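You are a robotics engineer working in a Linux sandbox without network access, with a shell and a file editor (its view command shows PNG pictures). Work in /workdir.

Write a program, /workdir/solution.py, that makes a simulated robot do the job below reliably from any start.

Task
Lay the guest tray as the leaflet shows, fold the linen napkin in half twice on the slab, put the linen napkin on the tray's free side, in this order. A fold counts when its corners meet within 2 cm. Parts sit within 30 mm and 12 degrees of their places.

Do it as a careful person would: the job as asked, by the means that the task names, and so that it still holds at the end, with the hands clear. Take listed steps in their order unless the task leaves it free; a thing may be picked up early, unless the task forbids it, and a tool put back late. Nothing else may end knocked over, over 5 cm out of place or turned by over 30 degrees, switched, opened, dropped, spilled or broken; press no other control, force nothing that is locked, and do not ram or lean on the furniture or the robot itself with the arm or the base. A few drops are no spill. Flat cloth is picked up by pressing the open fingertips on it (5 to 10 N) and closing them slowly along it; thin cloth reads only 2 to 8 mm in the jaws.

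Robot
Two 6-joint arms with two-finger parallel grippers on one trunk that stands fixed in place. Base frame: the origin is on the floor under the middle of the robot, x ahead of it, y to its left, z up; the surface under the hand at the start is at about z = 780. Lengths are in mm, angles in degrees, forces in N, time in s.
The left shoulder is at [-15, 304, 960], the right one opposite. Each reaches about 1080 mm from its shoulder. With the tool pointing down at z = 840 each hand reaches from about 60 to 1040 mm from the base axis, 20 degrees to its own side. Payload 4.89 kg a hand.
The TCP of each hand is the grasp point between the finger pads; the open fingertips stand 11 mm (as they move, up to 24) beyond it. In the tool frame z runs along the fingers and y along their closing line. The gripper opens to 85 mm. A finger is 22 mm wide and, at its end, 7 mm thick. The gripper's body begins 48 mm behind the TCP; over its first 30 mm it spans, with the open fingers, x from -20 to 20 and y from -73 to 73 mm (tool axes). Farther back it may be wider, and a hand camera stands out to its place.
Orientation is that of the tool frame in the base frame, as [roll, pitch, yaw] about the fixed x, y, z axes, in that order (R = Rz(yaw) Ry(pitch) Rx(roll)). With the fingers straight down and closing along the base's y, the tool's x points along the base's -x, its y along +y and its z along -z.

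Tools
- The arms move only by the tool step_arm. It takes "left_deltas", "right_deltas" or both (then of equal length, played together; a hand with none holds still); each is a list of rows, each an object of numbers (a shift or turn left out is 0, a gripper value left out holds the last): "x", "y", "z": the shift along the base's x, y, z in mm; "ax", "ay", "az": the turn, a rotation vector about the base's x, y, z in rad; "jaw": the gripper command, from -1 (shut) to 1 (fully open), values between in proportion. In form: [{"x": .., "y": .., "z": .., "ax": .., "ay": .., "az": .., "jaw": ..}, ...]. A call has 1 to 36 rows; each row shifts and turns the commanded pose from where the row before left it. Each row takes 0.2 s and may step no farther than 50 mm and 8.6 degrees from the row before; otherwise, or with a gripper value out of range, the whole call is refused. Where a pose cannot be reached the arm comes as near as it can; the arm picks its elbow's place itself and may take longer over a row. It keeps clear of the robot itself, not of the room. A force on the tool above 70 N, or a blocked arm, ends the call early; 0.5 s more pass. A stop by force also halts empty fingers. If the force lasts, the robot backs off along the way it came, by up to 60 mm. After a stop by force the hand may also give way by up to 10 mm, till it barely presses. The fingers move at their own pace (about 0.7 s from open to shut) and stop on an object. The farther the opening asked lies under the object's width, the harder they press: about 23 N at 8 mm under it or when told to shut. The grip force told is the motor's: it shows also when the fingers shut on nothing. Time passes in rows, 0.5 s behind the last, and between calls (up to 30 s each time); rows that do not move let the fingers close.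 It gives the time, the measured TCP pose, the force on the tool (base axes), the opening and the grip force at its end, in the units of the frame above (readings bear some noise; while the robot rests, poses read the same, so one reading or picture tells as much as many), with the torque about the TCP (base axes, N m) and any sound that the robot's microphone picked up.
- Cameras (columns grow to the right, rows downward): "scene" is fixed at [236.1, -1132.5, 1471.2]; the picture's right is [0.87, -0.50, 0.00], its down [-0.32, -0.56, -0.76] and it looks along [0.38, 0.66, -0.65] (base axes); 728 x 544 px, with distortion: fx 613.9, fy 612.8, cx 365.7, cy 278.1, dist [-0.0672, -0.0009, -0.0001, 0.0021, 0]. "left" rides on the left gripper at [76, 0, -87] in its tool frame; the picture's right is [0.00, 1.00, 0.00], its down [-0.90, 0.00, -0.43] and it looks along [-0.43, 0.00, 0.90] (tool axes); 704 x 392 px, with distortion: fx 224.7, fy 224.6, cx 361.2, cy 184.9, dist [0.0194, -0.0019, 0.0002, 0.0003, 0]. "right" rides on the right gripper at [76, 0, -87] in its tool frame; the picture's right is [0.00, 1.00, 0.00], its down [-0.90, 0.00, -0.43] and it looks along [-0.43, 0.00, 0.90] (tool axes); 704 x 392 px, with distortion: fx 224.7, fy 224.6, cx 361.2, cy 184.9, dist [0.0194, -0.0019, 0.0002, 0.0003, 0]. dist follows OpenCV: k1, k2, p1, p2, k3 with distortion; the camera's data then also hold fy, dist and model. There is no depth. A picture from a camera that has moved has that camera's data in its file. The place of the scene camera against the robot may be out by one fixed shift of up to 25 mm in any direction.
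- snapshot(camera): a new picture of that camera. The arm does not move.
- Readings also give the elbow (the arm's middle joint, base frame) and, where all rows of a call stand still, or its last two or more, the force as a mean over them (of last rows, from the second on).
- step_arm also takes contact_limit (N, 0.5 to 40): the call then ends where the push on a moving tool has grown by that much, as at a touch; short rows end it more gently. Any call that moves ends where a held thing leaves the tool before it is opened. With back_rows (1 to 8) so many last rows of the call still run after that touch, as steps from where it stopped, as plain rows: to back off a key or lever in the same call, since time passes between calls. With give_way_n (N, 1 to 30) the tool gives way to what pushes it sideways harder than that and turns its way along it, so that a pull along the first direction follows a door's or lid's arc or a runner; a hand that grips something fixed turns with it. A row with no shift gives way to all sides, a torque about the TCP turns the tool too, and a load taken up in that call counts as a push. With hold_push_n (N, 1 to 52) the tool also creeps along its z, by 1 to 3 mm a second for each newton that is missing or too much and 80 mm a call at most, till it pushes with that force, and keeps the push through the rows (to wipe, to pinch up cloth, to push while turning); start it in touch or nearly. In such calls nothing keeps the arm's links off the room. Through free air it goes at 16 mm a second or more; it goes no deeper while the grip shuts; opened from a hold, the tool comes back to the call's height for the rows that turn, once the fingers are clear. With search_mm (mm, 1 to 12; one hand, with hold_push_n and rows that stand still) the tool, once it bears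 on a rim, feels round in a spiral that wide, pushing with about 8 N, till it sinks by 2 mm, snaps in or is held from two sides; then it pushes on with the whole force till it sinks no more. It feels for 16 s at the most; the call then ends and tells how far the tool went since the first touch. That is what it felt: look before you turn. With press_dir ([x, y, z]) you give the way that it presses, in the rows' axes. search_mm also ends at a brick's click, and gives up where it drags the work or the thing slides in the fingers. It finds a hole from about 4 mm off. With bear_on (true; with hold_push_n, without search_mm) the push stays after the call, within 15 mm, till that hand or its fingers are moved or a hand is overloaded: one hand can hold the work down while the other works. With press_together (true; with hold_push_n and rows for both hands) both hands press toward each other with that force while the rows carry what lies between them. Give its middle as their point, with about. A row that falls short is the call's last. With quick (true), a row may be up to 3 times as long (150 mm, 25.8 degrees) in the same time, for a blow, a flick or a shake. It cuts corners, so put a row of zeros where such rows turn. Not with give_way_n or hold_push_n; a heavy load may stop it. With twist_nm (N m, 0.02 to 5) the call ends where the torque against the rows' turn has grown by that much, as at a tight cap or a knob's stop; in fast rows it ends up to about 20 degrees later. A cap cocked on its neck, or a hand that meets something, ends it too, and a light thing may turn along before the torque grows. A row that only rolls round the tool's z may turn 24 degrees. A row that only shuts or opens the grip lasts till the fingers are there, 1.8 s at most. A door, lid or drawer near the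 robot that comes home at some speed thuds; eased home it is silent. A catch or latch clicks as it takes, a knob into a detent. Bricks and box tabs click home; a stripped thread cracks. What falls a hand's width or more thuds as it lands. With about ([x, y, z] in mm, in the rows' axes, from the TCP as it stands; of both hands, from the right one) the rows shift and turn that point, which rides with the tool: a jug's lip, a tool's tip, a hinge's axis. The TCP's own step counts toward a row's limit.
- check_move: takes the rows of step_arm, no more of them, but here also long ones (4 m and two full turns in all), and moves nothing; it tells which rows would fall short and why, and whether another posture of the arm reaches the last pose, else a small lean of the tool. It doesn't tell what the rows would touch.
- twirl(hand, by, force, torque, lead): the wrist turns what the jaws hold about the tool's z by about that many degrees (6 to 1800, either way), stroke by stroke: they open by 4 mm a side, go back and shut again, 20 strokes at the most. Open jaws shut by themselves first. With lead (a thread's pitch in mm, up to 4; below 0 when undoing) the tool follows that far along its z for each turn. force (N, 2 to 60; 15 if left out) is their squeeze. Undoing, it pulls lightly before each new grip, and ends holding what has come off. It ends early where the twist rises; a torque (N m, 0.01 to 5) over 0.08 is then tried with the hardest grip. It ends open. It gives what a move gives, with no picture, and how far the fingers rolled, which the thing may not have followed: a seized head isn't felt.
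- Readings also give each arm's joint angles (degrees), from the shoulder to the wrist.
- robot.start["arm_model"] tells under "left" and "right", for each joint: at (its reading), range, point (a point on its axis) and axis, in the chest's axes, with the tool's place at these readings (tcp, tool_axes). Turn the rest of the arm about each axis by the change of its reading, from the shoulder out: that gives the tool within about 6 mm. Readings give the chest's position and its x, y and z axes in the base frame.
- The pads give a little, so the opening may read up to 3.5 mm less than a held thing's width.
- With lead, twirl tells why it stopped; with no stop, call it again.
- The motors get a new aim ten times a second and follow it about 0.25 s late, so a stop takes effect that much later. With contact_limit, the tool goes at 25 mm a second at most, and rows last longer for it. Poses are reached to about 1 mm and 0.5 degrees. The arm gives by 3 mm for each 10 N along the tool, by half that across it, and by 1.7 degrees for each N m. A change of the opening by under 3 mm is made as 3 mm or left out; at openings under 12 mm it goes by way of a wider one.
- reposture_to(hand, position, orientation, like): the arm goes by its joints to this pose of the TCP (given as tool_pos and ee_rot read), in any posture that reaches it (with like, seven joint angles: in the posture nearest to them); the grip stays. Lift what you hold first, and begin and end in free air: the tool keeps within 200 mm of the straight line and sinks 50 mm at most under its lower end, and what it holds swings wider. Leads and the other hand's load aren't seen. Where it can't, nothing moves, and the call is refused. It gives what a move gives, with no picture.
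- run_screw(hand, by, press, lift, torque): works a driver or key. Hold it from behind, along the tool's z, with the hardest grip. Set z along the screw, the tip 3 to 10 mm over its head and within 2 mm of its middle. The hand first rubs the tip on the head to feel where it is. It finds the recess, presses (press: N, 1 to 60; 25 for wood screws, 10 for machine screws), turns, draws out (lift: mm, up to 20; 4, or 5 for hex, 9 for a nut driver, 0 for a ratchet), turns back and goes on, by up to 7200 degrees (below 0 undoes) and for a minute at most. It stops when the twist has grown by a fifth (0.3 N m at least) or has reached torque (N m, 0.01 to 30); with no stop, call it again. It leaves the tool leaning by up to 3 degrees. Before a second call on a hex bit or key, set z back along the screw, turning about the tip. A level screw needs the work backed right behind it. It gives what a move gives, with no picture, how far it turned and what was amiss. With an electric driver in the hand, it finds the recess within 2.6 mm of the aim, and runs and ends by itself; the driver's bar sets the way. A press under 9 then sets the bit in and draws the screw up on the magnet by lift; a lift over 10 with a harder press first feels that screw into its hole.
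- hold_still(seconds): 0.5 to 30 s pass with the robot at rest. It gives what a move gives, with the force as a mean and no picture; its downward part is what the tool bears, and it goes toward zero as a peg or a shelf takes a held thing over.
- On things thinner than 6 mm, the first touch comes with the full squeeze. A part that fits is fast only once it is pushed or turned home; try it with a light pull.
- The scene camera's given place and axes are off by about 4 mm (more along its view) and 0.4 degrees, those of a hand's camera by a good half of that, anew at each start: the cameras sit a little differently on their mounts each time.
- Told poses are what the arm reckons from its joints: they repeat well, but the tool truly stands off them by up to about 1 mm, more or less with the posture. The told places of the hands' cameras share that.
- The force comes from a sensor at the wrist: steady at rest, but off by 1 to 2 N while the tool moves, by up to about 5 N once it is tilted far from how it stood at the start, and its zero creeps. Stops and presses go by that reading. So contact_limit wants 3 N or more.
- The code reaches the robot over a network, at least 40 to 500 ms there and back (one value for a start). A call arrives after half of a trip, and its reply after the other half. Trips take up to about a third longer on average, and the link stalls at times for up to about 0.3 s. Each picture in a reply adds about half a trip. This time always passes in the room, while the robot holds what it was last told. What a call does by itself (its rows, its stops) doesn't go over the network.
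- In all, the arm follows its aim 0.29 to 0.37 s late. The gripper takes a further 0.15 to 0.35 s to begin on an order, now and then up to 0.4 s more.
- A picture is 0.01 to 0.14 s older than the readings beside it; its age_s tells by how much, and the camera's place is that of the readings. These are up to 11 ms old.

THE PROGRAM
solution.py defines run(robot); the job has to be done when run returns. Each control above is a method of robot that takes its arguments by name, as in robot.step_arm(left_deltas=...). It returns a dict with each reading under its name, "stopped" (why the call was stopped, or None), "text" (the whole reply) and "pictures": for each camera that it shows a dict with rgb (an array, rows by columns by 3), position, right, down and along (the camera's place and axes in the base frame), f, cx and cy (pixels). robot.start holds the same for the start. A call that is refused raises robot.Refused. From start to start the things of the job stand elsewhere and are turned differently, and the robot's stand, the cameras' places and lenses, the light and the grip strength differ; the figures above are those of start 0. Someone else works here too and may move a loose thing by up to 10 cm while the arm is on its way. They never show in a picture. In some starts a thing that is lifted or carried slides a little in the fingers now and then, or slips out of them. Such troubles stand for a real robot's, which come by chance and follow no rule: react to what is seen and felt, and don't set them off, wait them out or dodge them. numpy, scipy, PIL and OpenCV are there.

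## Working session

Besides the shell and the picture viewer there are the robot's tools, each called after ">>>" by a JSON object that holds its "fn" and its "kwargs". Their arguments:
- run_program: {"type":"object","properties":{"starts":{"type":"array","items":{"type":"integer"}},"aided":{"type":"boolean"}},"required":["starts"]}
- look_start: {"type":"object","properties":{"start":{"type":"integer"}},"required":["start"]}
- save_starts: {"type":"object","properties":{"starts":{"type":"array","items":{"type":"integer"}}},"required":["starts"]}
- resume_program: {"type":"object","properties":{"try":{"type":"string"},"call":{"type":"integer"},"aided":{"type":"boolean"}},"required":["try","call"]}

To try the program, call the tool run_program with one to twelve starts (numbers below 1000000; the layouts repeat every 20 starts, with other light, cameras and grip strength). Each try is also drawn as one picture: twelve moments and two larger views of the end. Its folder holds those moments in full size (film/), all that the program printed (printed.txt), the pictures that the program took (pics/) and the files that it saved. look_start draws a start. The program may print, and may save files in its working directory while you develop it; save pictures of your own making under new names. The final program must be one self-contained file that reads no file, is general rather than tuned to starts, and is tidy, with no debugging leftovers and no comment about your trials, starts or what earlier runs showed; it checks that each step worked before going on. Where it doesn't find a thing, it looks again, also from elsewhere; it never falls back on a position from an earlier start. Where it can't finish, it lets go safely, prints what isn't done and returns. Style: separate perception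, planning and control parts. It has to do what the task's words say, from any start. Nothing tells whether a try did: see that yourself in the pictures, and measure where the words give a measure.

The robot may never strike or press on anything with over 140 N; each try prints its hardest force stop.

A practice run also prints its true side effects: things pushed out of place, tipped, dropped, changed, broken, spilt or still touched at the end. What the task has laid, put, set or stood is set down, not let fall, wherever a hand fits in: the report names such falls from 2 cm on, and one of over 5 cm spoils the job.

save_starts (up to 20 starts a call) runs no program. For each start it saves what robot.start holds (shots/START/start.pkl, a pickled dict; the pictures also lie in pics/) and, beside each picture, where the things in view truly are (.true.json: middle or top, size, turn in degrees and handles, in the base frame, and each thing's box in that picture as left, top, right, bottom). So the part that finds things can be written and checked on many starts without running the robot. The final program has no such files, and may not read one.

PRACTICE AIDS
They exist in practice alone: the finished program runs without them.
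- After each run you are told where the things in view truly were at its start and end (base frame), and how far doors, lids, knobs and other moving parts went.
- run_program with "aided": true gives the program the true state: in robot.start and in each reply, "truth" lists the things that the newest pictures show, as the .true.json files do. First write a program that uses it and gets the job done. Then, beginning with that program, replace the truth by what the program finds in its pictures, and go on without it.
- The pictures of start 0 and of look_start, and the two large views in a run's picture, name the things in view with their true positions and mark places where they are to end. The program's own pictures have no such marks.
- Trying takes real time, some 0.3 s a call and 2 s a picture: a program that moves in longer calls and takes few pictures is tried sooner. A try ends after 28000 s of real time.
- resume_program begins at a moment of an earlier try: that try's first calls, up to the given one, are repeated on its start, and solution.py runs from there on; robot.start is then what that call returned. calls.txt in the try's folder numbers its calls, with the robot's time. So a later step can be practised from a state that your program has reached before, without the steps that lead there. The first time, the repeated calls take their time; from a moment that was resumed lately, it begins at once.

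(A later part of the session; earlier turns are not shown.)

```bash
cd /workdir && wc -l src/* dev/*.py && cat build.sh
```

```text
    99 src/a_common.py
   220 src/b_perception.py
    95 src/c_cloth_view.py
   249 src/d_planning.py
   182 src/e_cloth_plan.py
   110 src/f_control.py
   197 src/g_tray.py
   153 src/h_napkin.py
    26 dev/arms.py
    47 dev/base0.py
   187 dev/base1.py
     9 dev/big.py
    18 dev/c1.py
    20 dev/c2.py
    18 dev/d1.py
    27 dev/e1.py
    19 dev/e2.py
    67 dev/e3.py
     7 dev/ev.py
    90 dev/fold.py
    11 dev/geo.py
    16 dev/k1.py
    12 dev/mont.py
     9 dev/mont2.py
    19 dev/ortho.py
    13 dev/pairs.py
    39 dev/pt.py
    21 dev/seq.py
     5 dev/sub.py
    61 dev/variants.py
    89 dev/wrap.py
  2135 total
#!/bin/bash
# ./build.sh          final file;  ./build.sh dev   with logging wrapper and dev/variants.py
cd /workdir; cat src/*.py > solution.py
if [ "$1" = dev ]; then cat dev/variants.py dev/wrap.py >> solution.py; rm -f tmp/v/*; fi
python -m py_compile solution.py && wc -l solution.py
```

```bash
cd /workdir && cat src/a_common.py src/e_cloth_plan.py
```

```text
"""Lay the guest tray, fold the linen napkin twice on the slab and put it on the tray.

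Lengths are in mm, angles in degrees, places in the robot's base frame. A hand pose is
[x, y, z, yaw, lean_x, lean_y]: the tool points down, is turned by yaw, and its fingers then
lean toward (lean_x, lean_y) by the length of that vector.
"""
from dataclasses import dataclass, replace
from itertools import product

import cv2
import numpy as np
from scipy.sparse.csgraph import shortest_path
from scipy.spatial.transform import Rotation

SLAB = 780.0
UP = np.array([0.0, 0.0, 1.0])
HANDS = ("left", "right")


class Failure(Exception):
    """A step of the job cannot be done."""


# ---------------------------------------------------------------- geometry

def wrap(angle, period=360):
    return (angle + period / 2) % period - period / 2


def towards(angle):
    return np.stack([np.cos(np.radians(angle)), np.sin(np.radians(angle))], -1)


def bearing(vector):
    return np.degrees(np.arctan2(vector[1], vector[0]))


def length(vector):
    return np.linalg.norm(vector, axis=-1)


def at_height(xy, z):
    xy = np.asarray(xy, float)[..., :2]
    return np.concatenate([xy, np.broadcast_to(z, xy.shape[:-1])[..., None]], -1)


def pose(xy, z, yaw=0.0, lean=(0.0, 0.0)):
    return np.array([xy[0], xy[1], z, yaw, lean[0], lean[1]], float)


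def tool_axes(p):
    """The tool's x, y and z axes as columns."""
    c, s = towards(p[3])
    upright = np.array([[-c, -s, 0.0], [-s, c, 0.0], [0.0, 0.0, -1.0]])
    return cv2.Rodrigues(np.radians([p[5], -p[4], 0.0]))[0] @ upright


def shifted(p, shift):
    return p + np.r_[shift, 0.0, 0.0, 0.0]


def raised(p, rise):
    return shifted(p, rise * UP)


def at_level(p, z):
    return raised(p, z - p[2])


def drawn_back(p, distance):
    return shifted(p, -distance * tool_axes(p)[:, 2])


def finger_reach(opening):
    """How far the fingertips stand beyond the TCP."""
    return np.sqrt(57.5 ** 2 - (opening / 2 - 5.5) ** 2) - 33


def tip_pose(xy, z, yaw, lean=(0.0, 0.0), opening=0.0):
    """The pose that has the fingertips at the given point."""
    return drawn_back(pose(xy, z, yaw, lean), finger_reach(opening))


@dataclass
class Thing:
    """An object as seen. Its turn points along its handle, its spout or its long side."""
    kind: str
    xy: np.ndarray
    turn: float = 0.0
    foot: float = SLAB
    score: float = 1.0

    def point(self, u, v):
        return self.xy + u * towards(self.turn) + v * towards(self.turn + 90)

    def local(self, xy):
        return (xy - self.xy) @ np.stack([towards(self.turn), towards(self.turn + 90)], -1)


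# ---------------------------------------------------------------- planning: the napkin

NAPKIN = 275.0
INSET, CARRY_STYLE, TILT, SKEW, DRAG1, DRAG2, INWARD, OUTLEAN, IRONC = 32, "across", 35, 0, 150, 135, 14, 15, 1


def bench_of(tray):
    """The middle of the slab's stretch left of the tray, which both hands reach."""
    return np.array([max(tray.xy[0] + 10, 545), tray.xy[1] + 460])


def corners_of(box, half):
    return np.array([box.point(*(half * signs)) for signs in ((1, 1), (-1, 1), (-1, -1), (1, -1))])


@dataclass
class Drape:
    """Pinch cloth, lift it, turn it and lay it down, so that it trails behind the hands.

    grips holds each hand's (x, y, yaw). The cloth lies toward `tail` from them and hangs down by
    `hang`. It is laid by moving toward `heading`, dragged by `drag`, until the hands are at `end`.
    With a `tilt`, a single hand holds the ridge that it has pinched aslant while the cloth hangs.
    """
    grips: dict
    tail: float
    end: np.ndarray
    heading: float
    hang: float
    drag: float
    opening: float = 40
    height: float = 40
    pitch: float = 10
    tilt: float = 0
    floor: float = SLAB
    splay: float = 0
    rest: float = 7

    @property
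    def middle(self):
        return np.mean([grip[:2] for grip in self.grips.values()], 0)

    @property
    def span(self):
        return sum(length(grip[:2] - self.middle) for grip in self.grips.values())

    def poses(self, xy, z, turned, stretch=0.0, laid=0.0, tilted=1.0, opening=0.0):
        turn = turned * wrap(self.heading + 180 - self.tail)
        frame = Thing("napkin", xy, turn)
        lean = (self.tilt * tilted * (1 - laid) * towards(self.tail + turn + 90)
                - self.pitch * laid * towards(self.heading))
        poses = {}
        for hand, (x, y, yaw) in self.grips.items():
            offset = (x, y) - self.middle
            point = frame.point(*(offset + stretch / 2 * offset / max(length(offset), 1)))
            inward = (xy - point) / max(length(offset), 1)
            ridge = towards(yaw + turn)
            free = np.outer(ridge, ridge) if opening else np.eye(2)
            poses[hand] = within_reach(hand, lambda more: tip_pose(
                point, z, yaw + turn + self.tilt * laid, free @ (lean + more + self.splay * inward), opening), point)
        return poses

    def hover(self, z):
        return self.poses(self.middle, z, 0, tilted=0, opening=self.opening)

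    def lifting(self, stretch=0.0):
        top = self.floor + self.hang + self.height
        above = self.middle - np.sign(self.tilt) * 55 * towards(self.tail + 90)
        start = self.end - (self.hang + self.drag + 20) * towards(self.heading)
        return [self.poses(self.middle, SLAB + 60, 0, stretch, tilted=0.3),
                self.poses(above, SLAB + 0.7 * (top - SLAB), 0, stretch, tilted=0.8)] + [
            self.poses(above + (start - above) * share, top, share, stretch) for share in (0, 0.33, 0.67, 1)]

    def laying(self, stretch=0.0):
        heights = self.hang * np.array([1, 0.92, 0.62, 0.25, 0])
        backs = heights + self.drag * np.array([1, 0.7, 0.25, 0.1, 0]) - [0, 0, 12, 12, 0]
        return [self.poses(self.end - back * towards(self.heading), self.floor + z, 1, stretch, laid)
                for back, z, laid in zip(backs, heights + [12, 0, 0, 0, self.rest], (0, 0.1, 0.5, 0.9, 1))]

    def merit(self, things):
        """The least room on the way, up to what is ample, less a little for turning and leaning."""
        first = self.hover(SLAB + 5)
        room = min(room_at(first, things, self.opening), 20)
        for poses in self.lifting() + self.laying() if room > 0 else ():
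            room = min(room, room_at(poses, things, 0))
        awkward = sum(abs(p[3]) / 60 + length(p[4:]) / 2 for p in first.values())
        askew = abs(wrap(self.heading, 180)) / 10 * (len(first) - 1)
        return room, room - awkward - askew - abs(wrap(self.heading + 180 - self.tail)) / 30


def best_drape(drapes, things):
    """The best of the drapes, with each hand either way round; None if there is no room for any."""
    options = []
    for drape in drapes:
        for flips in product((0, 180), repeat=len(drape.grips)):
            grips = {hand: (x, y, unwound(hand, pose((x, y), SLAB, yaw + flip))[3])
                     for (hand, (x, y, yaw)), flip in zip(drape.grips.items(), flips)}
            room, merit = replace(drape, grips=grips).merit(things)
            if room > 0:
                options.append((merit, replace(drape, grips=grips)))
    return max(options, key=lambda option: option[0])[1] if options else None


def tip_grip(tip):
    """Where a tip of the cloth is pinched, and the yaw that closes the jaws along it."""
    return (*(tip.xy + INSET * towards(tip.inward)), tip.inward + 90)


def plan_hang(tips, bench, things):
    """Lift the cloth by the first tip that a hand can take, and draw it out on the bench."""
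    for tip in tips:
        drape = best_drape([Drape({hand: tip_grip(tip)}, tip.inward, bench + end, heading, 345, 25, height=100, pitch=0, rest=24)
                            for hand in HANDS for end, heading in (((-100, 85), 125), ((-100, -105), -125))], things)
        if drape:
            return drape
    raise Failure("the napkin is out of reach")


def two_handed(first, second, tails, centre, hang, drag, **manner):
    """Drapes with the two grips, that leave the middle of what hangs near the centre."""
    return [Drape(dict(zip(hands, (first, second))), tail, centre + (hang / 2 + drag / 4) * towards(heading), heading,
                  hang, drag, **manner)
            for hands in (HANDS, HANDS[::-1]) for tail in tails for heading in (0, 180, -25, 25, 155, 205)
            if abs(wrap(heading + 180 - tail)) < 100]


def plan_spread(seen, anchor, bench, things):
    """Lift the cloth by the anchor tip and one that may be the next corner, or else lies on its hem."""
    def span(tip):
        return length(tip.xy - anchor.xy)

    tips = [tip for tip in seen.tips(160) if 130 < span(tip) < NAPKIN + 15]
    hems = [tip for tip in tips if span(tip) > NAPKIN - 50 and tip.angle < 140 and seen.bulge(anchor, tip) < 22]
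    corners = [tip for tip in tips if tip.angle < 108]
    shoulders = [tip for tip in tips if seen.bulge(anchor, tip) < 14]
    for tip in (sorted(hems, key=lambda tip: tip.angle + seen.bulge(anchor, tip))
                + sorted(corners, key=lambda tip: tip.angle) + sorted(shoulders, key=span)[::-1]):
        across = bearing(tip.xy - anchor.xy) + 90
        body = (seen.centre - anchor.xy) @ towards(across)
        tails = [across + turn for turn, sign in ((0, 1), (180, -1)) if sign * body > -20]
        square = replace(tip, inward=across + 180 * (abs(wrap(tip.inward - across)) > 90))
        for second, splay in ((tip, 0), (tip, 14), (square, 14)):
            drape = best_drape(two_handed(tip_grip(anchor), tip_grip(second), tails, bench, 238, 45,
                                          pitch=0, rest=24, splay=splay), things)
            if drape:
                return drape
    return None


def plan_first_fold(box, half, smooth_side, bench, things):
    """Lift the middle line by its ends and lay both halves down together, the smoother one below."""
    drapes = []
    for axis, sign in product((0, 1), (1, -1)):
        line, below = box.turn + 90 * axis, box.turn + 90 * axis + 90 * sign
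        smooth = np.cos(np.radians(below - smooth_side))
        middle = box.xy + smooth * (half[1 - axis] - NAPKIN / 2 + 2) * towards(below)
        grips = [(*(middle + end * (half[axis] - 18) * towards(line)), line) for end in (1, -1)]
        drapes += two_handed(*grips, [below + 180], bench, 116, DRAG1)
    return (best_drape([d for d in drapes if abs(wrap(d.tail - smooth_side)) > 120], things)
            or best_drape(drapes, things))


def plan_second_fold(box, half, spine_side, bench, things):
    """Lift the middle of the first crease, so that the four corners hang together, and lay them down."""
    outward = box.turn + 90 * np.sign(wrap(spine_side - box.turn))
    xy = box.xy + (half[1] - 8) * towards(outward)
    return best_drape([Drape({hand: (*xy, outward + sign * SKEW)}, outward - 90 * sign, bench + (0, -120), -90, 160, DRAG2,
                             opening=82, pitch=15, tilt=sign * TILT)
                       for hand in HANDS for sign in (1, -1)], things)


def plan_serving(box, half, closed, tray, things):
    """Lift the folded napkin by its closed corner and lay it along the free side's diagonal."""
    corner = min(corners_of(box, half), key=lambda xy: length(xy - closed))
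    tail = bearing(box.xy - corner)
    inset = 32 if CARRY_STYLE == "radial" else 12
    grip = (*(corner + inset * towards(tail)), tail + (0 if CARRY_STYLE == "radial" else 90))
    heading, reach = tray.turn + 45, length(box.xy - corner)
    end = tray.point(*FREE_SIDE) + (reach - inset) * towards(heading)
    return best_drape([Drape({hand: grip}, tail, end, heading, 2 * reach - inset - 5, 40, opening=70 if CARRY_STYLE == "radial" else 50,
                             height=85, floor=TRAY_FLOOR) for hand in HANDS], things)
```

```bash
cd /workdir && cat src/f_control.py src/h_napkin.py
```

```text
# ---------------------------------------------------------------- control

def jaw(opening):
    return float(np.clip(opening / 42.5 - 1, -1, 1))


def row(shift=(0, 0, 0), turn=(0, 0, 0)):
    return dict(zip(("x", "y", "z", "ax", "ay", "az"), map(float, (*shift, *turn))))


class Arms:
    """Both arms, with their latest readings."""

    def __init__(self, robot):
        self.robot, self.readings = robot, robot.start
        self.camera_offsets = {hand: np.zeros(3) for hand in HANDS}

    def pose(self, hand):
        axes = Rotation.from_euler("xyz", self.readings[f"{hand}_ee_rot"], degrees=True).as_matrix()
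        lean = np.degrees(np.arccos(np.clip(-axes[2, 2], -1, 1))) * towards(bearing(axes[:, 2]))
        yaw = -bearing(tool_axes(pose((0, 0), 0, 0, lean)).T @ axes[:, 0])
        joints = self.readings[f"{hand}_joint angles"]
        wound = SIDES[hand] * (joints[6] - joints[0])
        return np.r_[self.readings[f"{hand}_tool_pos"], wound + wrap(yaw - wound), lean]

    def poses(self):
        return {hand: self.pose(hand) for hand in HANDS}

    def opening(self, hand):
        return self.readings[f"{hand}_width"]

    def look(self, hand):
        picture = self.robot.snapshot(camera=hand)["pictures"][hand]
        return View(picture, self.pose(hand), self.opening(hand), self.camera_offsets[hand])

    def send(self, rows, **options):
        """Play the hands' rows; False if something stopped them."""
        for first in range(0, len(next(iter(rows.values()))), 36):
            self.readings = self.robot.step_arm(**{f"{hand}_deltas": rows[hand][first:first + 36] for hand in rows},
                                                **options)
            if self.readings["stopped"]:
                return False
        return True

    def move(self, paths, step=40, opening=None, **options):
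        """Take the hands through their poses together; False if they did not get to the last."""
        cut = in_steps([[self.pose(hand), *path] for hand, path in paths.items()], step, 8)
        rows = {hand: [row(b[:3] - a[:3], Rotation.from_matrix(tool_axes(b) @ tool_axes(a).T).as_rotvec())
                       for a, b in zip(poses, poses[1:])] for hand, poses in zip(paths, cut)}
        for hand in paths if opening is not None else ():
            rows[hand][0]["jaw"] = jaw(opening)
        return self.send(rows, **options) and all(
            length(self.pose(hand)[:3] - path[-1][:3]) < 8 for hand, path in paths.items())

    def grip(self, hands, opening):
        self.send({hand: [{"jaw": jaw(opening)}] for hand in hands})

    def withdraw(self, hands, distance=0.0):
        """Draw the fingers back along themselves, then up to the travelling level."""
        backs = {hand: drawn_back(self.pose(hand), distance) for hand in hands}
        self.move({hand: [p, at_level(p, max(p[2], TRAVEL_LEVEL))] for hand, p in backs.items()}, step=25)

    def travel(self, goals, things, opening=85):
        """Bring empty hands to their poses, and a hand that has none to rest."""
        resting = {hand: resting_pose(hand) for hand in HANDS if hand not in goals}
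        paths, room = transit(self.poses(), goals | resting, things, opening)
        if room < 4 and resting and goals:
            self.move(transit(self.poses(), resting, things, opening)[0])
            paths, room = transit(self.poses(), goals, things, opening)
        return self.move(paths, opening=opening)

    def rocking(self, hand):
        """The torque about the fingertips that tells which finger bears more."""
        across, _, along = tool_axes(self.pose(hand)).T
        lever = finger_reach(self.opening(hand)) / 1000 * along
        return (self.readings[f"{hand}_torque"] - np.cross(lever, self.readings[f"{hand}_ft_force"])) @ across

    def press(self, hands, opening, force):
        """Press the open fingertips down, and rock each hand until both of its fingers bear."""
        idle = {hand: self.rocking(hand) for hand in hands}
        rows = {hand: [row()] * 5 for hand in hands}
        for _ in range(4):
            self.send(rows, hold_push_n=force)
            shares = {hand: (self.rocking(hand) - idle[hand]) * 2000 / force / (opening + 7) for hand in hands}
            if max(map(abs, shares.values())) < 0.65:
                break
            for hand in hands:
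                across, _, along = tool_axes(self.pose(hand)).T
                turn = 0.012 * shares[hand] * across
                rows[hand] = [row(np.cross(finger_reach(opening) * along, turn), turn), row(), row()]

    def pinch(self, hands, opening, force):
        """Press the open fingertips on cloth and close them along it; True if all hold some."""
        self.press(hands, opening, force)
        openings = [*np.linspace(opening, 15, 1 + int(opening / 7))[1:], 0]
        self.send({hand: [{"jaw": jaw(w)} for w in openings] for hand in hands}, hold_push_n=force)
        self.send({hand: [dict(row(0.33 * force * UP), jaw=jaw(0))] + [row()] * 2 for hand in hands})
        return self.holding(hands)

    def holding(self, hands):
        return all(0.6 < self.opening(hand) < 14 for hand in hands)

    def smooth(self, shifts, opening, force):
        """Press the shut fingertips on cloth and open them along it, while the hands shift."""
        count = int(opening / 7)
        self.send({hand: [row()] * 3 + [dict(row(at_height(shift / count, 0.0)), jaw=jaw(w))
                                        for w in np.linspace(14, opening, count)] + [row()] * 4
                   for hand, shift in shifts.items()}, hold_push_n=force)


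# ---------------------------------------------------------------- the job: the napkin

class Napkin:
    """Spreads, folds and serves the napkin, and looks at it after every move."""

    def __init__(self, arms, table):
        self.arms, self.table = arms, table
        self.bench = bench_of(table.tray)
        self.seen, self.last, self.bias = None, None, np.zeros(2)

    @property
    def things(self):
        return self.table.things("napkin")

    def look(self, xy, distance=400, **manner):
        for _ in range(3):
            foot = TRAY_FLOOR if self.table.on_tray(xy) else SLAB
            view = self.table.look_at(xy, distance, **({"ahead": 0.17} | manner))
            seen = napkin_silhouette(view, xy, 300, foot, self.table.is_slab)
            if seen and seen.whole:
                break
            if not seen:
                self.table.overviews.clear()
                self.table.search("napkin", xy)
            xy, distance = seen.centre if seen else self.table.known["napkin"].xy, 470
        if not seen:
            raise Failure("the napkin is not to be seen")
        self.seen, self.table.known["napkin"] = seen, Thing("napkin", seen.centre)
        return seen

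    def measure(self):
        """The napkin's rectangle from two opposite sides, which cancels the camera's offset."""
        (first, half), (second, other_half) = (self.look(self.seen.centre, 380, hand="left", yaw=yaw).rectangle()
                                               for yaw in (90, -90))
        turn = first.turn + wrap(second.turn - first.turn, 90) / 2
        return replace(first, xy=(first.xy + second.xy) / 2, turn=turn), (half + other_half) / 2

    def perform(self, drape, stretch=False, force=7):
        """Carry out a drape and look at the outcome; False if the cloth was not held throughout."""
        arms, hands = self.arms, list(drape.grips)

        def follow(way, **options):
            return arms.move({hand: [poses[hand] for poses in way] for hand in hands}, **options)

        arms.travel(drape.hover(SLAB + 70), self.things, drape.opening)
        follow([drape.hover(SLAB + 5)], step=20)
        held, more = arms.pinch(hands, drape.opening, force), stretch * np.clip(180 - drape.span, -25, 0)
        if held:
            held = follow(drape.lifting(more)[:1], step=20) and arms.holding(hands)
            if held:
                held = follow(drape.lifting(more)[1:], step=30) and arms.holding(hands)
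            else:
                follow([drape.poses(drape.middle, SLAB + 8, 0, tilted=0)], step=20)
        if held and stretch:
            follow(drape.lifting(200)[-1:], step=1.6, contact_limit=3.5)
            tips = [drawn_back(arms.pose(hand), -finger_reach(0))[:2] for hand in hands]
            more = length(tips[0] - tips[1]) - drape.span - 8
            follow(drape.lifting(more)[-1:])
        aloft = any(arms.holding([hand]) and arms.pose(hand)[2] > SLAB + 60 for hand in hands)
        if aloft:
            follow(drape.laying(more), step=22)
            held = held and arms.holding(hands)
        self.release(drape, aloft and held)
        self.last = drape if aloft else self.last
        self.look(drape.end - drape.hang / 2 * towards(drape.heading) if aloft else self.seen.centre)
        return held

    def release(self, drape, laid):
        arms, hands = self.arms, list(drape.grips)
        if laid and drape.rest > 10:
            paths, shifts = {}, {}
            for hand in hands:
                p = arms.pose(hand)
                tip, closing = drawn_back(p, -finger_reach(0))[:2], towards(p[3] + 90)
                outward = towards(bearing(tip - drape.end + drape.hang / 2 * towards(drape.heading)))
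                out = closing * np.clip(1.5 * (closing @ outward), -1, 1)
                paths[hand] = [tip_pose(tip - INWARD * back * out, SLAB + z, p[3], OUTLEAN * lean * out)
                               for back, z, lean in ((0, 20, 1), (1, 7, 1), (1, 4, 0))]
                shifts[hand] = (25 + INWARD) * out
            arms.move(paths, step=8)
            arms.smooth(shifts, 50, 5)
        else:
            arms.grip(hands, 30)
        arms.withdraw(hands, 35)

    def iron(self):
        box, half = self.seen.rectangle()
        corners = corners_of(box, half)
        blunt = [xy for xy, gap in zip(corners, self.seen.gaps(corners)) if gap > 7]
        for xy in blunt:
            inward = bearing(box.xy - xy)
            drape = best_drape([Drape({hand: (*(xy + 52 * towards(inward)), inward + 90)}, inward, box.xy, inward + 180, 20, 0, opening=70)
                                for hand in HANDS], self.things)
            if drape:
                hand, = drape.grips
                self.arms.travel(drape.poses(drape.middle, SLAB + 70, 0), self.things, 0)
                self.arms.move({hand: [drape.poses(drape.middle, SLAB + 8, 0)[hand]]}, step=20)
                self.arms.smooth({hand: 10 * towards(inward + 180)}, 70, 5)
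                self.arms.withdraw([hand], 30)

    def is_flat(self):
        if self.seen.area < 0.84 * NAPKIN ** 2:
            return False
        box, half = self.seen.rectangle()
        return half[1] > NAPKIN / 2 - 12 and self.seen.gaps(corners_of(box, half)).max() < 24

    def tips_toward(self, direction):
        return sorted(self.seen.tips(), key=lambda tip: tip.angle / 3 - tip.xy @ towards(direction))

    def spread(self):
        """Hang the napkin by tips until it lies open: what trails behind a drape is a true corner."""
        spreads = 0
        for _ in range(5):
            on_bench = self.last and length(self.seen.centre - self.bench) < 200
            if on_bench and self.is_flat():
                return
            tips = self.tips_toward(self.last.heading + 180 if on_bench else 90)
            drape = plan_spread(self.seen, tips[0], self.bench, self.things) if on_bench and spreads < 4 else None
            spreads = spreads + 1 if drape else 0
            self.perform(drape or plan_hang(tips, self.bench, self.things), stretch=bool(drape))
        if not self.is_flat():
            raise Failure("the napkin does not lie open")

    def fold_once(self):
        drape = plan_first_fold(*self.measure(), self.last.heading + 180, self.bench, self.things)
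        return drape and self.perform(drape)

    def fold_again(self):
        drape = plan_second_fold(*self.measure(), self.last.heading, self.bench, self.things)
        return drape and self.perform(drape, force=9)

    def serve(self):
        drape = plan_serving(*self.seen.rectangle(), self.last.end, self.table.tray, self.things)
        return drape and self.perform(drape, force=9)


def run(robot):
    arms = Arms(robot)
    table = Table(arms)
    try:
        table.survey()
        for name in LEAFLET:
            lay_part(arms, table, name)
        napkin = Napkin(arms, table)
        napkin.look(table.known["napkin"].xy, 360)
        napkin.spread()
        if IRONC:
            napkin.iron()
        if not (napkin.fold_once() and napkin.fold_again() and napkin.serve()):
            raise Failure("the napkin is not on the tray")
    except (Failure, robot.Refused) as trouble:
        print(f"Not finished: {trouble}")
    arms.travel({}, table.things())
```

```bash
cd /workdir && cat dev/variants.py dev/wrap.py dev/sub.py
```

```text
VARIANTS = [dict(INSET=i, INWARD=w, OUTLEAN=l, IRONC=ic, MODE=m, SKEW=k, IRON=r, CARRY_STYLE=c) for i, w, l, ic, m, k, r, c in [
    (32, 14, 15, 1, 'cone', 0, 0, 'across'), (32, 14, 0, 1, 'two', 0, 0, 'radial'), (28, 14, 15, 1, 'pre', 0, 0, 'across'), (32, 22, 15, 1, 'both', 0, 0, 'radial'),
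    (32, 14, 15, 1, 'cone', 6, 0, 'radial'), (32, 14, 0, 1, 'two', 0, 1, 'across'), (28, 14, 15, 1, 'pre', 0, 1, 'radial'), (32, 22, 15, 1, 'both', 0, 1, 'across'),
    (32, 14, 15, 1, 'cone', -6, 0, 'across'), (28, 8, 15, 1, 'two', 0, 0, 'radial'), (28, 8, 15, 1, 'cone', 0, 1, 'radial'), (32, 22, 0, 1, 'both', 0, 0, 'across')]]
FAST = True


def _survey(s):
    T = s.arms.readings['truth']; cups = []
    for t in T:
        k = {v: k for k, v in _NAME.items()}.get(t['name']) or ('napkin' if 'napkin' in t['name'] else None)
        if not k or k == 'leaflet': continue
        c, y = np.array(t['centre'][:2]), t.get('yaw', 0)
        if k == 'cup': cups.append(Thing(k, c - 13.5 * towards(y), y))
        else: s.known[k] = Thing(k, c, y - 90 * (k == 'creamer') - 180 * (k == 'tray' and y > 0))
    s.known['cup 1'], s.known['cup 2'] = sorted(cups, key=lambda c: -c.xy[1])
    s.known['surroundings'] = replace(s.tray, kind='surroundings')
    s.find_leaflet()
    for h in HANDS: s.known['saucer'] = s.calibrate(h, s.known['saucer'])
    for k in ('cup 2', 'creamer', 'tea cake', 'rice cake'): LEAFLET.pop(k)
if FAST: Table.survey = _survey


def _fold_again(s):
    box, half = s.measure(); arms = s.arms
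    outward = box.turn + 90 * np.sign(wrap(s.last.heading - box.turn)); o = towards(outward)
    if IRON:
        spots = sorted([box.xy + (half[1] - 9) * o + k * 86 * towards(outward + 90) for k in (1, -1)], key=lambda p: -p[1])
        d = best_drape([Drape({h: (*p, outward) for h, p in zip(HANDS, spots)}, outward + 180, box.xy + 60 * o, outward, 50, 0, opening=70)], s.things)
        L('iron', d is not None)
        if d:
            arms.travel(d.poses(d.middle, SLAB + 70, 0), s.things, 0)
            arms.move({h: [p] for h, p in d.poses(d.middle, SLAB + 8, 0).items()}, step=20)
            arms.smooth({h: np.zeros(2) for h in HANDS}, 70, 9); arms.withdraw(HANDS, 30); L('  ironed', _nap())
            box, half = s.look(box.xy, 380).rectangle()
            outward = box.turn + 90 * np.sign(wrap(s.last.heading - box.turn)); o = towards(outward)
    if MODE == 'two':
        g = [(*(box.xy + k * (half[1] - 14) * o), outward) for k in (1, -1)]
        ds = two_handed(*g, [outward + 90, outward - 90], s.bench, 95, 110)
        d = best_drape([replace(x, opening=82, splay=13, pitch=15) for x in ds], s.things)
        if d:
            ok = s.perform(d, force=9)
            spine = [h for h, v in d.grips.items() if np.allclose(v[:2], g[0][:2])][0]
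            s.last = replace(d, end=d.poses(d.end, SLAB, 1)[spine][:2] + 25 * towards(d.heading))
            return ok
        L('no room for two')
    if MODE == 'both':
        g = [(*(box.xy + k * (half[1] - 14) * o), outward) for k in (1, -1)]
        d = best_drape([replace(x, opening=82, splay=13, pitch=15) for x in two_handed(*g, [outward + 90, outward - 90], s.bench, 95, 110)], s.things)
        L('both', d is not None)
        if d:
            arms.travel(d.hover(SLAB + 70), s.things, 82); arms.move({h: [p] for h, p in d.hover(SLAB + 5).items()}, step=20)
            arms.pinch(list(d.grips), 82, 9); arms.grip(HANDS, 40); arms.withdraw(HANDS, 50); L('  precreased', _nap())
    d = plan_second_fold(box, half, s.last.heading, s.bench, s.things)
    if d and MODE == 'pre':
        h = list(d.grips)[0]; xy = box.xy - (half[1] - 14) * o; yaw = d.grips[h][2]
        arms.travel({h: tip_pose(xy, SLAB + 70, yaw, opening=82)}, s.things, 82)
        arms.move({h: [tip_pose(xy, SLAB + 6, yaw, opening=82)]}, step=20)
        arms.pinch([h], 82, 9); arms.grip([h], 50); arms.withdraw([h], 40); L('  precreased', _nap())
    return d and s.perform(d, force=9)
Napkin.fold_again = _fold_again


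# ================= development wrapper (never in the final file)
import pickle, os, time, traceback
np.set_printoptions(precision=1, suppress=True, linewidth=250)
_log = open('log.txt', 'w', buffering=1); _S = {'n': 0, 'truth': [], 'clock': 0, 'tag': '', 'ev': []}
def L(*a): print(f"[{_S['clock']:.0f}]", *a, file=_log)
def _nap():
    n = [t for t in _S['truth'] if t['name'] == 'linen napkin']
    return np.array(n[0]['own_corners']).round().astype(int).tolist() if n else None
class _Robot:
    def __init__(s, r): s.r = r; s.start = r.start; s.Refused = r.Refused; s.last = r.start
    def _seen(s, r):
        _S['clock'] = r.get('clock', _S['clock']); _S['truth'] = r.get('truth') or _S['truth']; return r
    def step_arm(s, **k):
        r = s._seen(s.r.step_arm(**k)); s.last = r
        hs = [h for h in HANDS if h + '_deltas' in k]
        _S['ev'].append((_S['clock'], _S['tag'], {h: (r[h + '_tool_pos'], r[h + '_ee_rot'], r[h + '_width']) for h in hs}, _nap()))
        if 'hold_push_n' in k: L('      push', len(k[hs[0] + '_deltas']), [(r[h + '_width'], round(r[h + '_ft_force'][2], 1), round(float(np.array(r[h + '_torque']) @ Rotation.from_euler('xyz', r[h + '_ee_rot'], degrees=True).as_matrix()[:, 0]), 3)) for h in hs])
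        if r['stopped'] and 'as was asked' not in r['stopped']: L('STOPPED', r['stopped'][:150])
        for l in r['text'].split('\n'):
            if 'short by' in l or 'sound' in l.lower() or 'microphone' in l: L('TEXT', l[:200])
        return r
    def snapshot(s, camera):
        r = s._seen(s.r.snapshot(camera=camera)); _S['n'] += 1
        pickle.dump((r['pictures'][camera], r.get('truth'), {k: v for k, v in s.last.items() if k.startswith(camera)}), open(f"p{_S['n']:03d}_{camera}_{_S['tag'].replace(' ', '_')}.pkl", 'wb'))
        return r
def _hook(owner, name, before=None, after=None, tag=None):
    f = owner[name] if isinstance(owner, dict) else getattr(owner, name)
    def g(*a, **k):
        old = _S['tag']
        if tag: _S['tag'] = tag(*a) if callable(tag) else tag
        if before: before(*a, **k)
        try: r = f(*a, **k)
        finally: _S['tag'] = old
        if after: after(r, *a, **k)
        return r
    owner.__setitem__(name, g) if isinstance(owner, dict) else setattr(owner, name, g)
_NAME = {'tray': 'guest tray', 'cup': 'teacup', 'creamer': 'creamer', 'saucer': 'tea saucer', 'tea cake': 'wrapped tea cake', 'rice cake': 'wrapped rice cake', 'leaflet': 'leaflet'}
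def _err(f):
    out = []
    for t in _S['truth']:
        if t['name'] != _NAME.get(f.kind): continue
        c = np.array(t['centre'][:2]); y = t['yaw']
        if f.kind == 'cup': c = c - 13.5 * towards(y)
        if f.kind == 'creamer': y -= 90
        if f.kind == 'leaflet': c = c - 96 * towards(y + 90)
        out.append((length(c - f.xy), f"err {f.xy - c} {wrap(f.turn - y, 360 if f.kind in ('cup', 'creamer') else 180):.0f} tilt {t.get('tilt')}"))
    return f'{f.xy} {f.turn:.0f} s{f.score:.2f} ' + (min(out)[1] if out else '')
G = globals()
_hook(Table, 'examine', after=lambda r, s, n, g: L('examine', n, r, _err(s.known[n]) if r else g.xy))
_hook(Table, 'confirm_tray', after=lambda r, s: L('tray', r, _err(s.tray)), tag='tray')
_hook(Table, 'find_leaflet', after=lambda r, s: L('leaflet', _err(s.known['leaflet']) if 'leaflet' in s.known else None), tag='leaflet')
_hook(Table, 'search', before=lambda s, n, *a: L('search', n), tag='search')
_hook(G, 'refine', after=lambda r, v, t: L('  pre', _err(r), 'moved', length(r.xy - t.xy).round(1)) if _S['tag'].startswith('carry') else None)
_hook(Table, 'calibrate', after=lambda r, s, h, t: L('calibrated', h, s.arms.camera_offsets[h], _err(r)))
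_hook(G, 'plan_carry', after=lambda r, *a: L('  plan', r[0], r[1][0], r[1][-1], len(r[1])))
_hook(G, 'carry_part', before=lambda a, t, n: L('carry', n), tag=lambda a, t, n: 'carry ' + n)
_hook(G, 'lay_part', tag=lambda a, t, n: n, after=lambda r, a, t, n: L('LAID', n, t.tray.local(t.known[n].xy), round(wrap(t.known[n].turn - t.tray.turn))))
_hook(G, 'transit', after=lambda r, *a: L('  transit room', round(r[1]), {h: p[-1] for h, p in r[0].items()}) if r[1] < 4 else None)
def _moved(r, s, paths, *a, **k):
    e = max(length(s.pose(h)[:3] - p[-1][:3]) for h, p in paths.items())
    if 'contact_limit' in k: L('    guarded', r, [(s.pose(h)[:3] - p[-1][:3]).round(1).tolist() for h, p in paths.items()], [s.opening(h) for h in paths])
    elif e > 3: L('    off', round(e, 1), r, {h: (s.pose(h) - p[-1]).round(1).tolist() for h, p in paths.items()})
_hook(Arms, 'move', after=_moved)
_hook(Arms, 'rocking', after=lambda r, s, h: L('        rock', h, round(r, 3)))
_hook(Arms, 'pinch', after=lambda r, s, hs, *a: L('  pinch', [s.opening(h) for h in hs], _nap()))
_hook(Napkin, 'release', before=lambda s, d, ok: L('  laid', ok, [s.arms.opening(h) for h in d.grips], _nap()), after=lambda r, s, d, ok: L('  free', _nap()))
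def _drape(s, d, **k):
    L('DRAPE', _S['tag'], {h: np.array(g).round().tolist() for h, g in d.grips.items()}, 'tail', round(d.tail), 'end', d.end, 'head', round(d.heading), 'hang', round(d.hang), 'room', np.array(d.merit(s.things)))
    _S['ev'].append((_S['clock'], 'DRAPE', _S['n'], _S['tag'], d.__dict__.copy()))
_hook(Napkin, 'perform', before=_drape)
def _looked(r, s, *a, **k):
    try: b, h = r.rectangle(); x = f'rect {b.xy} {b.turn:.1f} {2 * h} gaps {r.gaps(corners_of(b, h))}'
    except Exception: x = ''
    L('  seen', _S['n'], f'area {r.area / 275 ** 2:.2f}', r.whole, x, _nap())
_hook(Napkin, 'look', after=_looked)
for _n in ('spread', 'iron', 'fold_once', 'fold_again', 'serve'): _hook(Napkin, _n, tag=_n, after=lambda r, s, n=_n: L('DONE', n, r, _nap()))
_run = run
def run(robot):
    start = os.path.basename(os.getcwd())
    for i in range(1000):
        try: os.close(os.open(f'/workdir/tmp/v/{i}', os.O_CREAT | os.O_EXCL)); break
        except (FileExistsError): pass
        except OSError: i = 0; break
    v = VARIANTS[i % len(VARIANTS)]; G.update(v); L('variant', i, v, start)
    try: _run(_Robot(robot))
    except Exception: L(traceback.format_exc()); print('crash', traceback.format_exc()[-300:])
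    pickle.dump(_S['ev'], open('events.pkl', 'wb')); L('END cpu', round(time.process_time()))
def sub(f,a,b,n=1):
    f='/workdir/'+f; s=open(f).read(); assert a in s,(f,a); open(f,'w').write(s.replace(a,b,n))
def between(f,a,z,b):
    f='/workdir/'+f; s=open(f).read(); i=s.index(a); j=s.index(z,i) if z else len(s); open(f,'w').write(s[:i]+b+s[j:])
B,C,D,E,F,G,H=['src/'+x+'.py' for x in ('b_perception','c_cloth_view','d_planning','e_cloth_plan','f_control','g_tray','h_napkin')]
```

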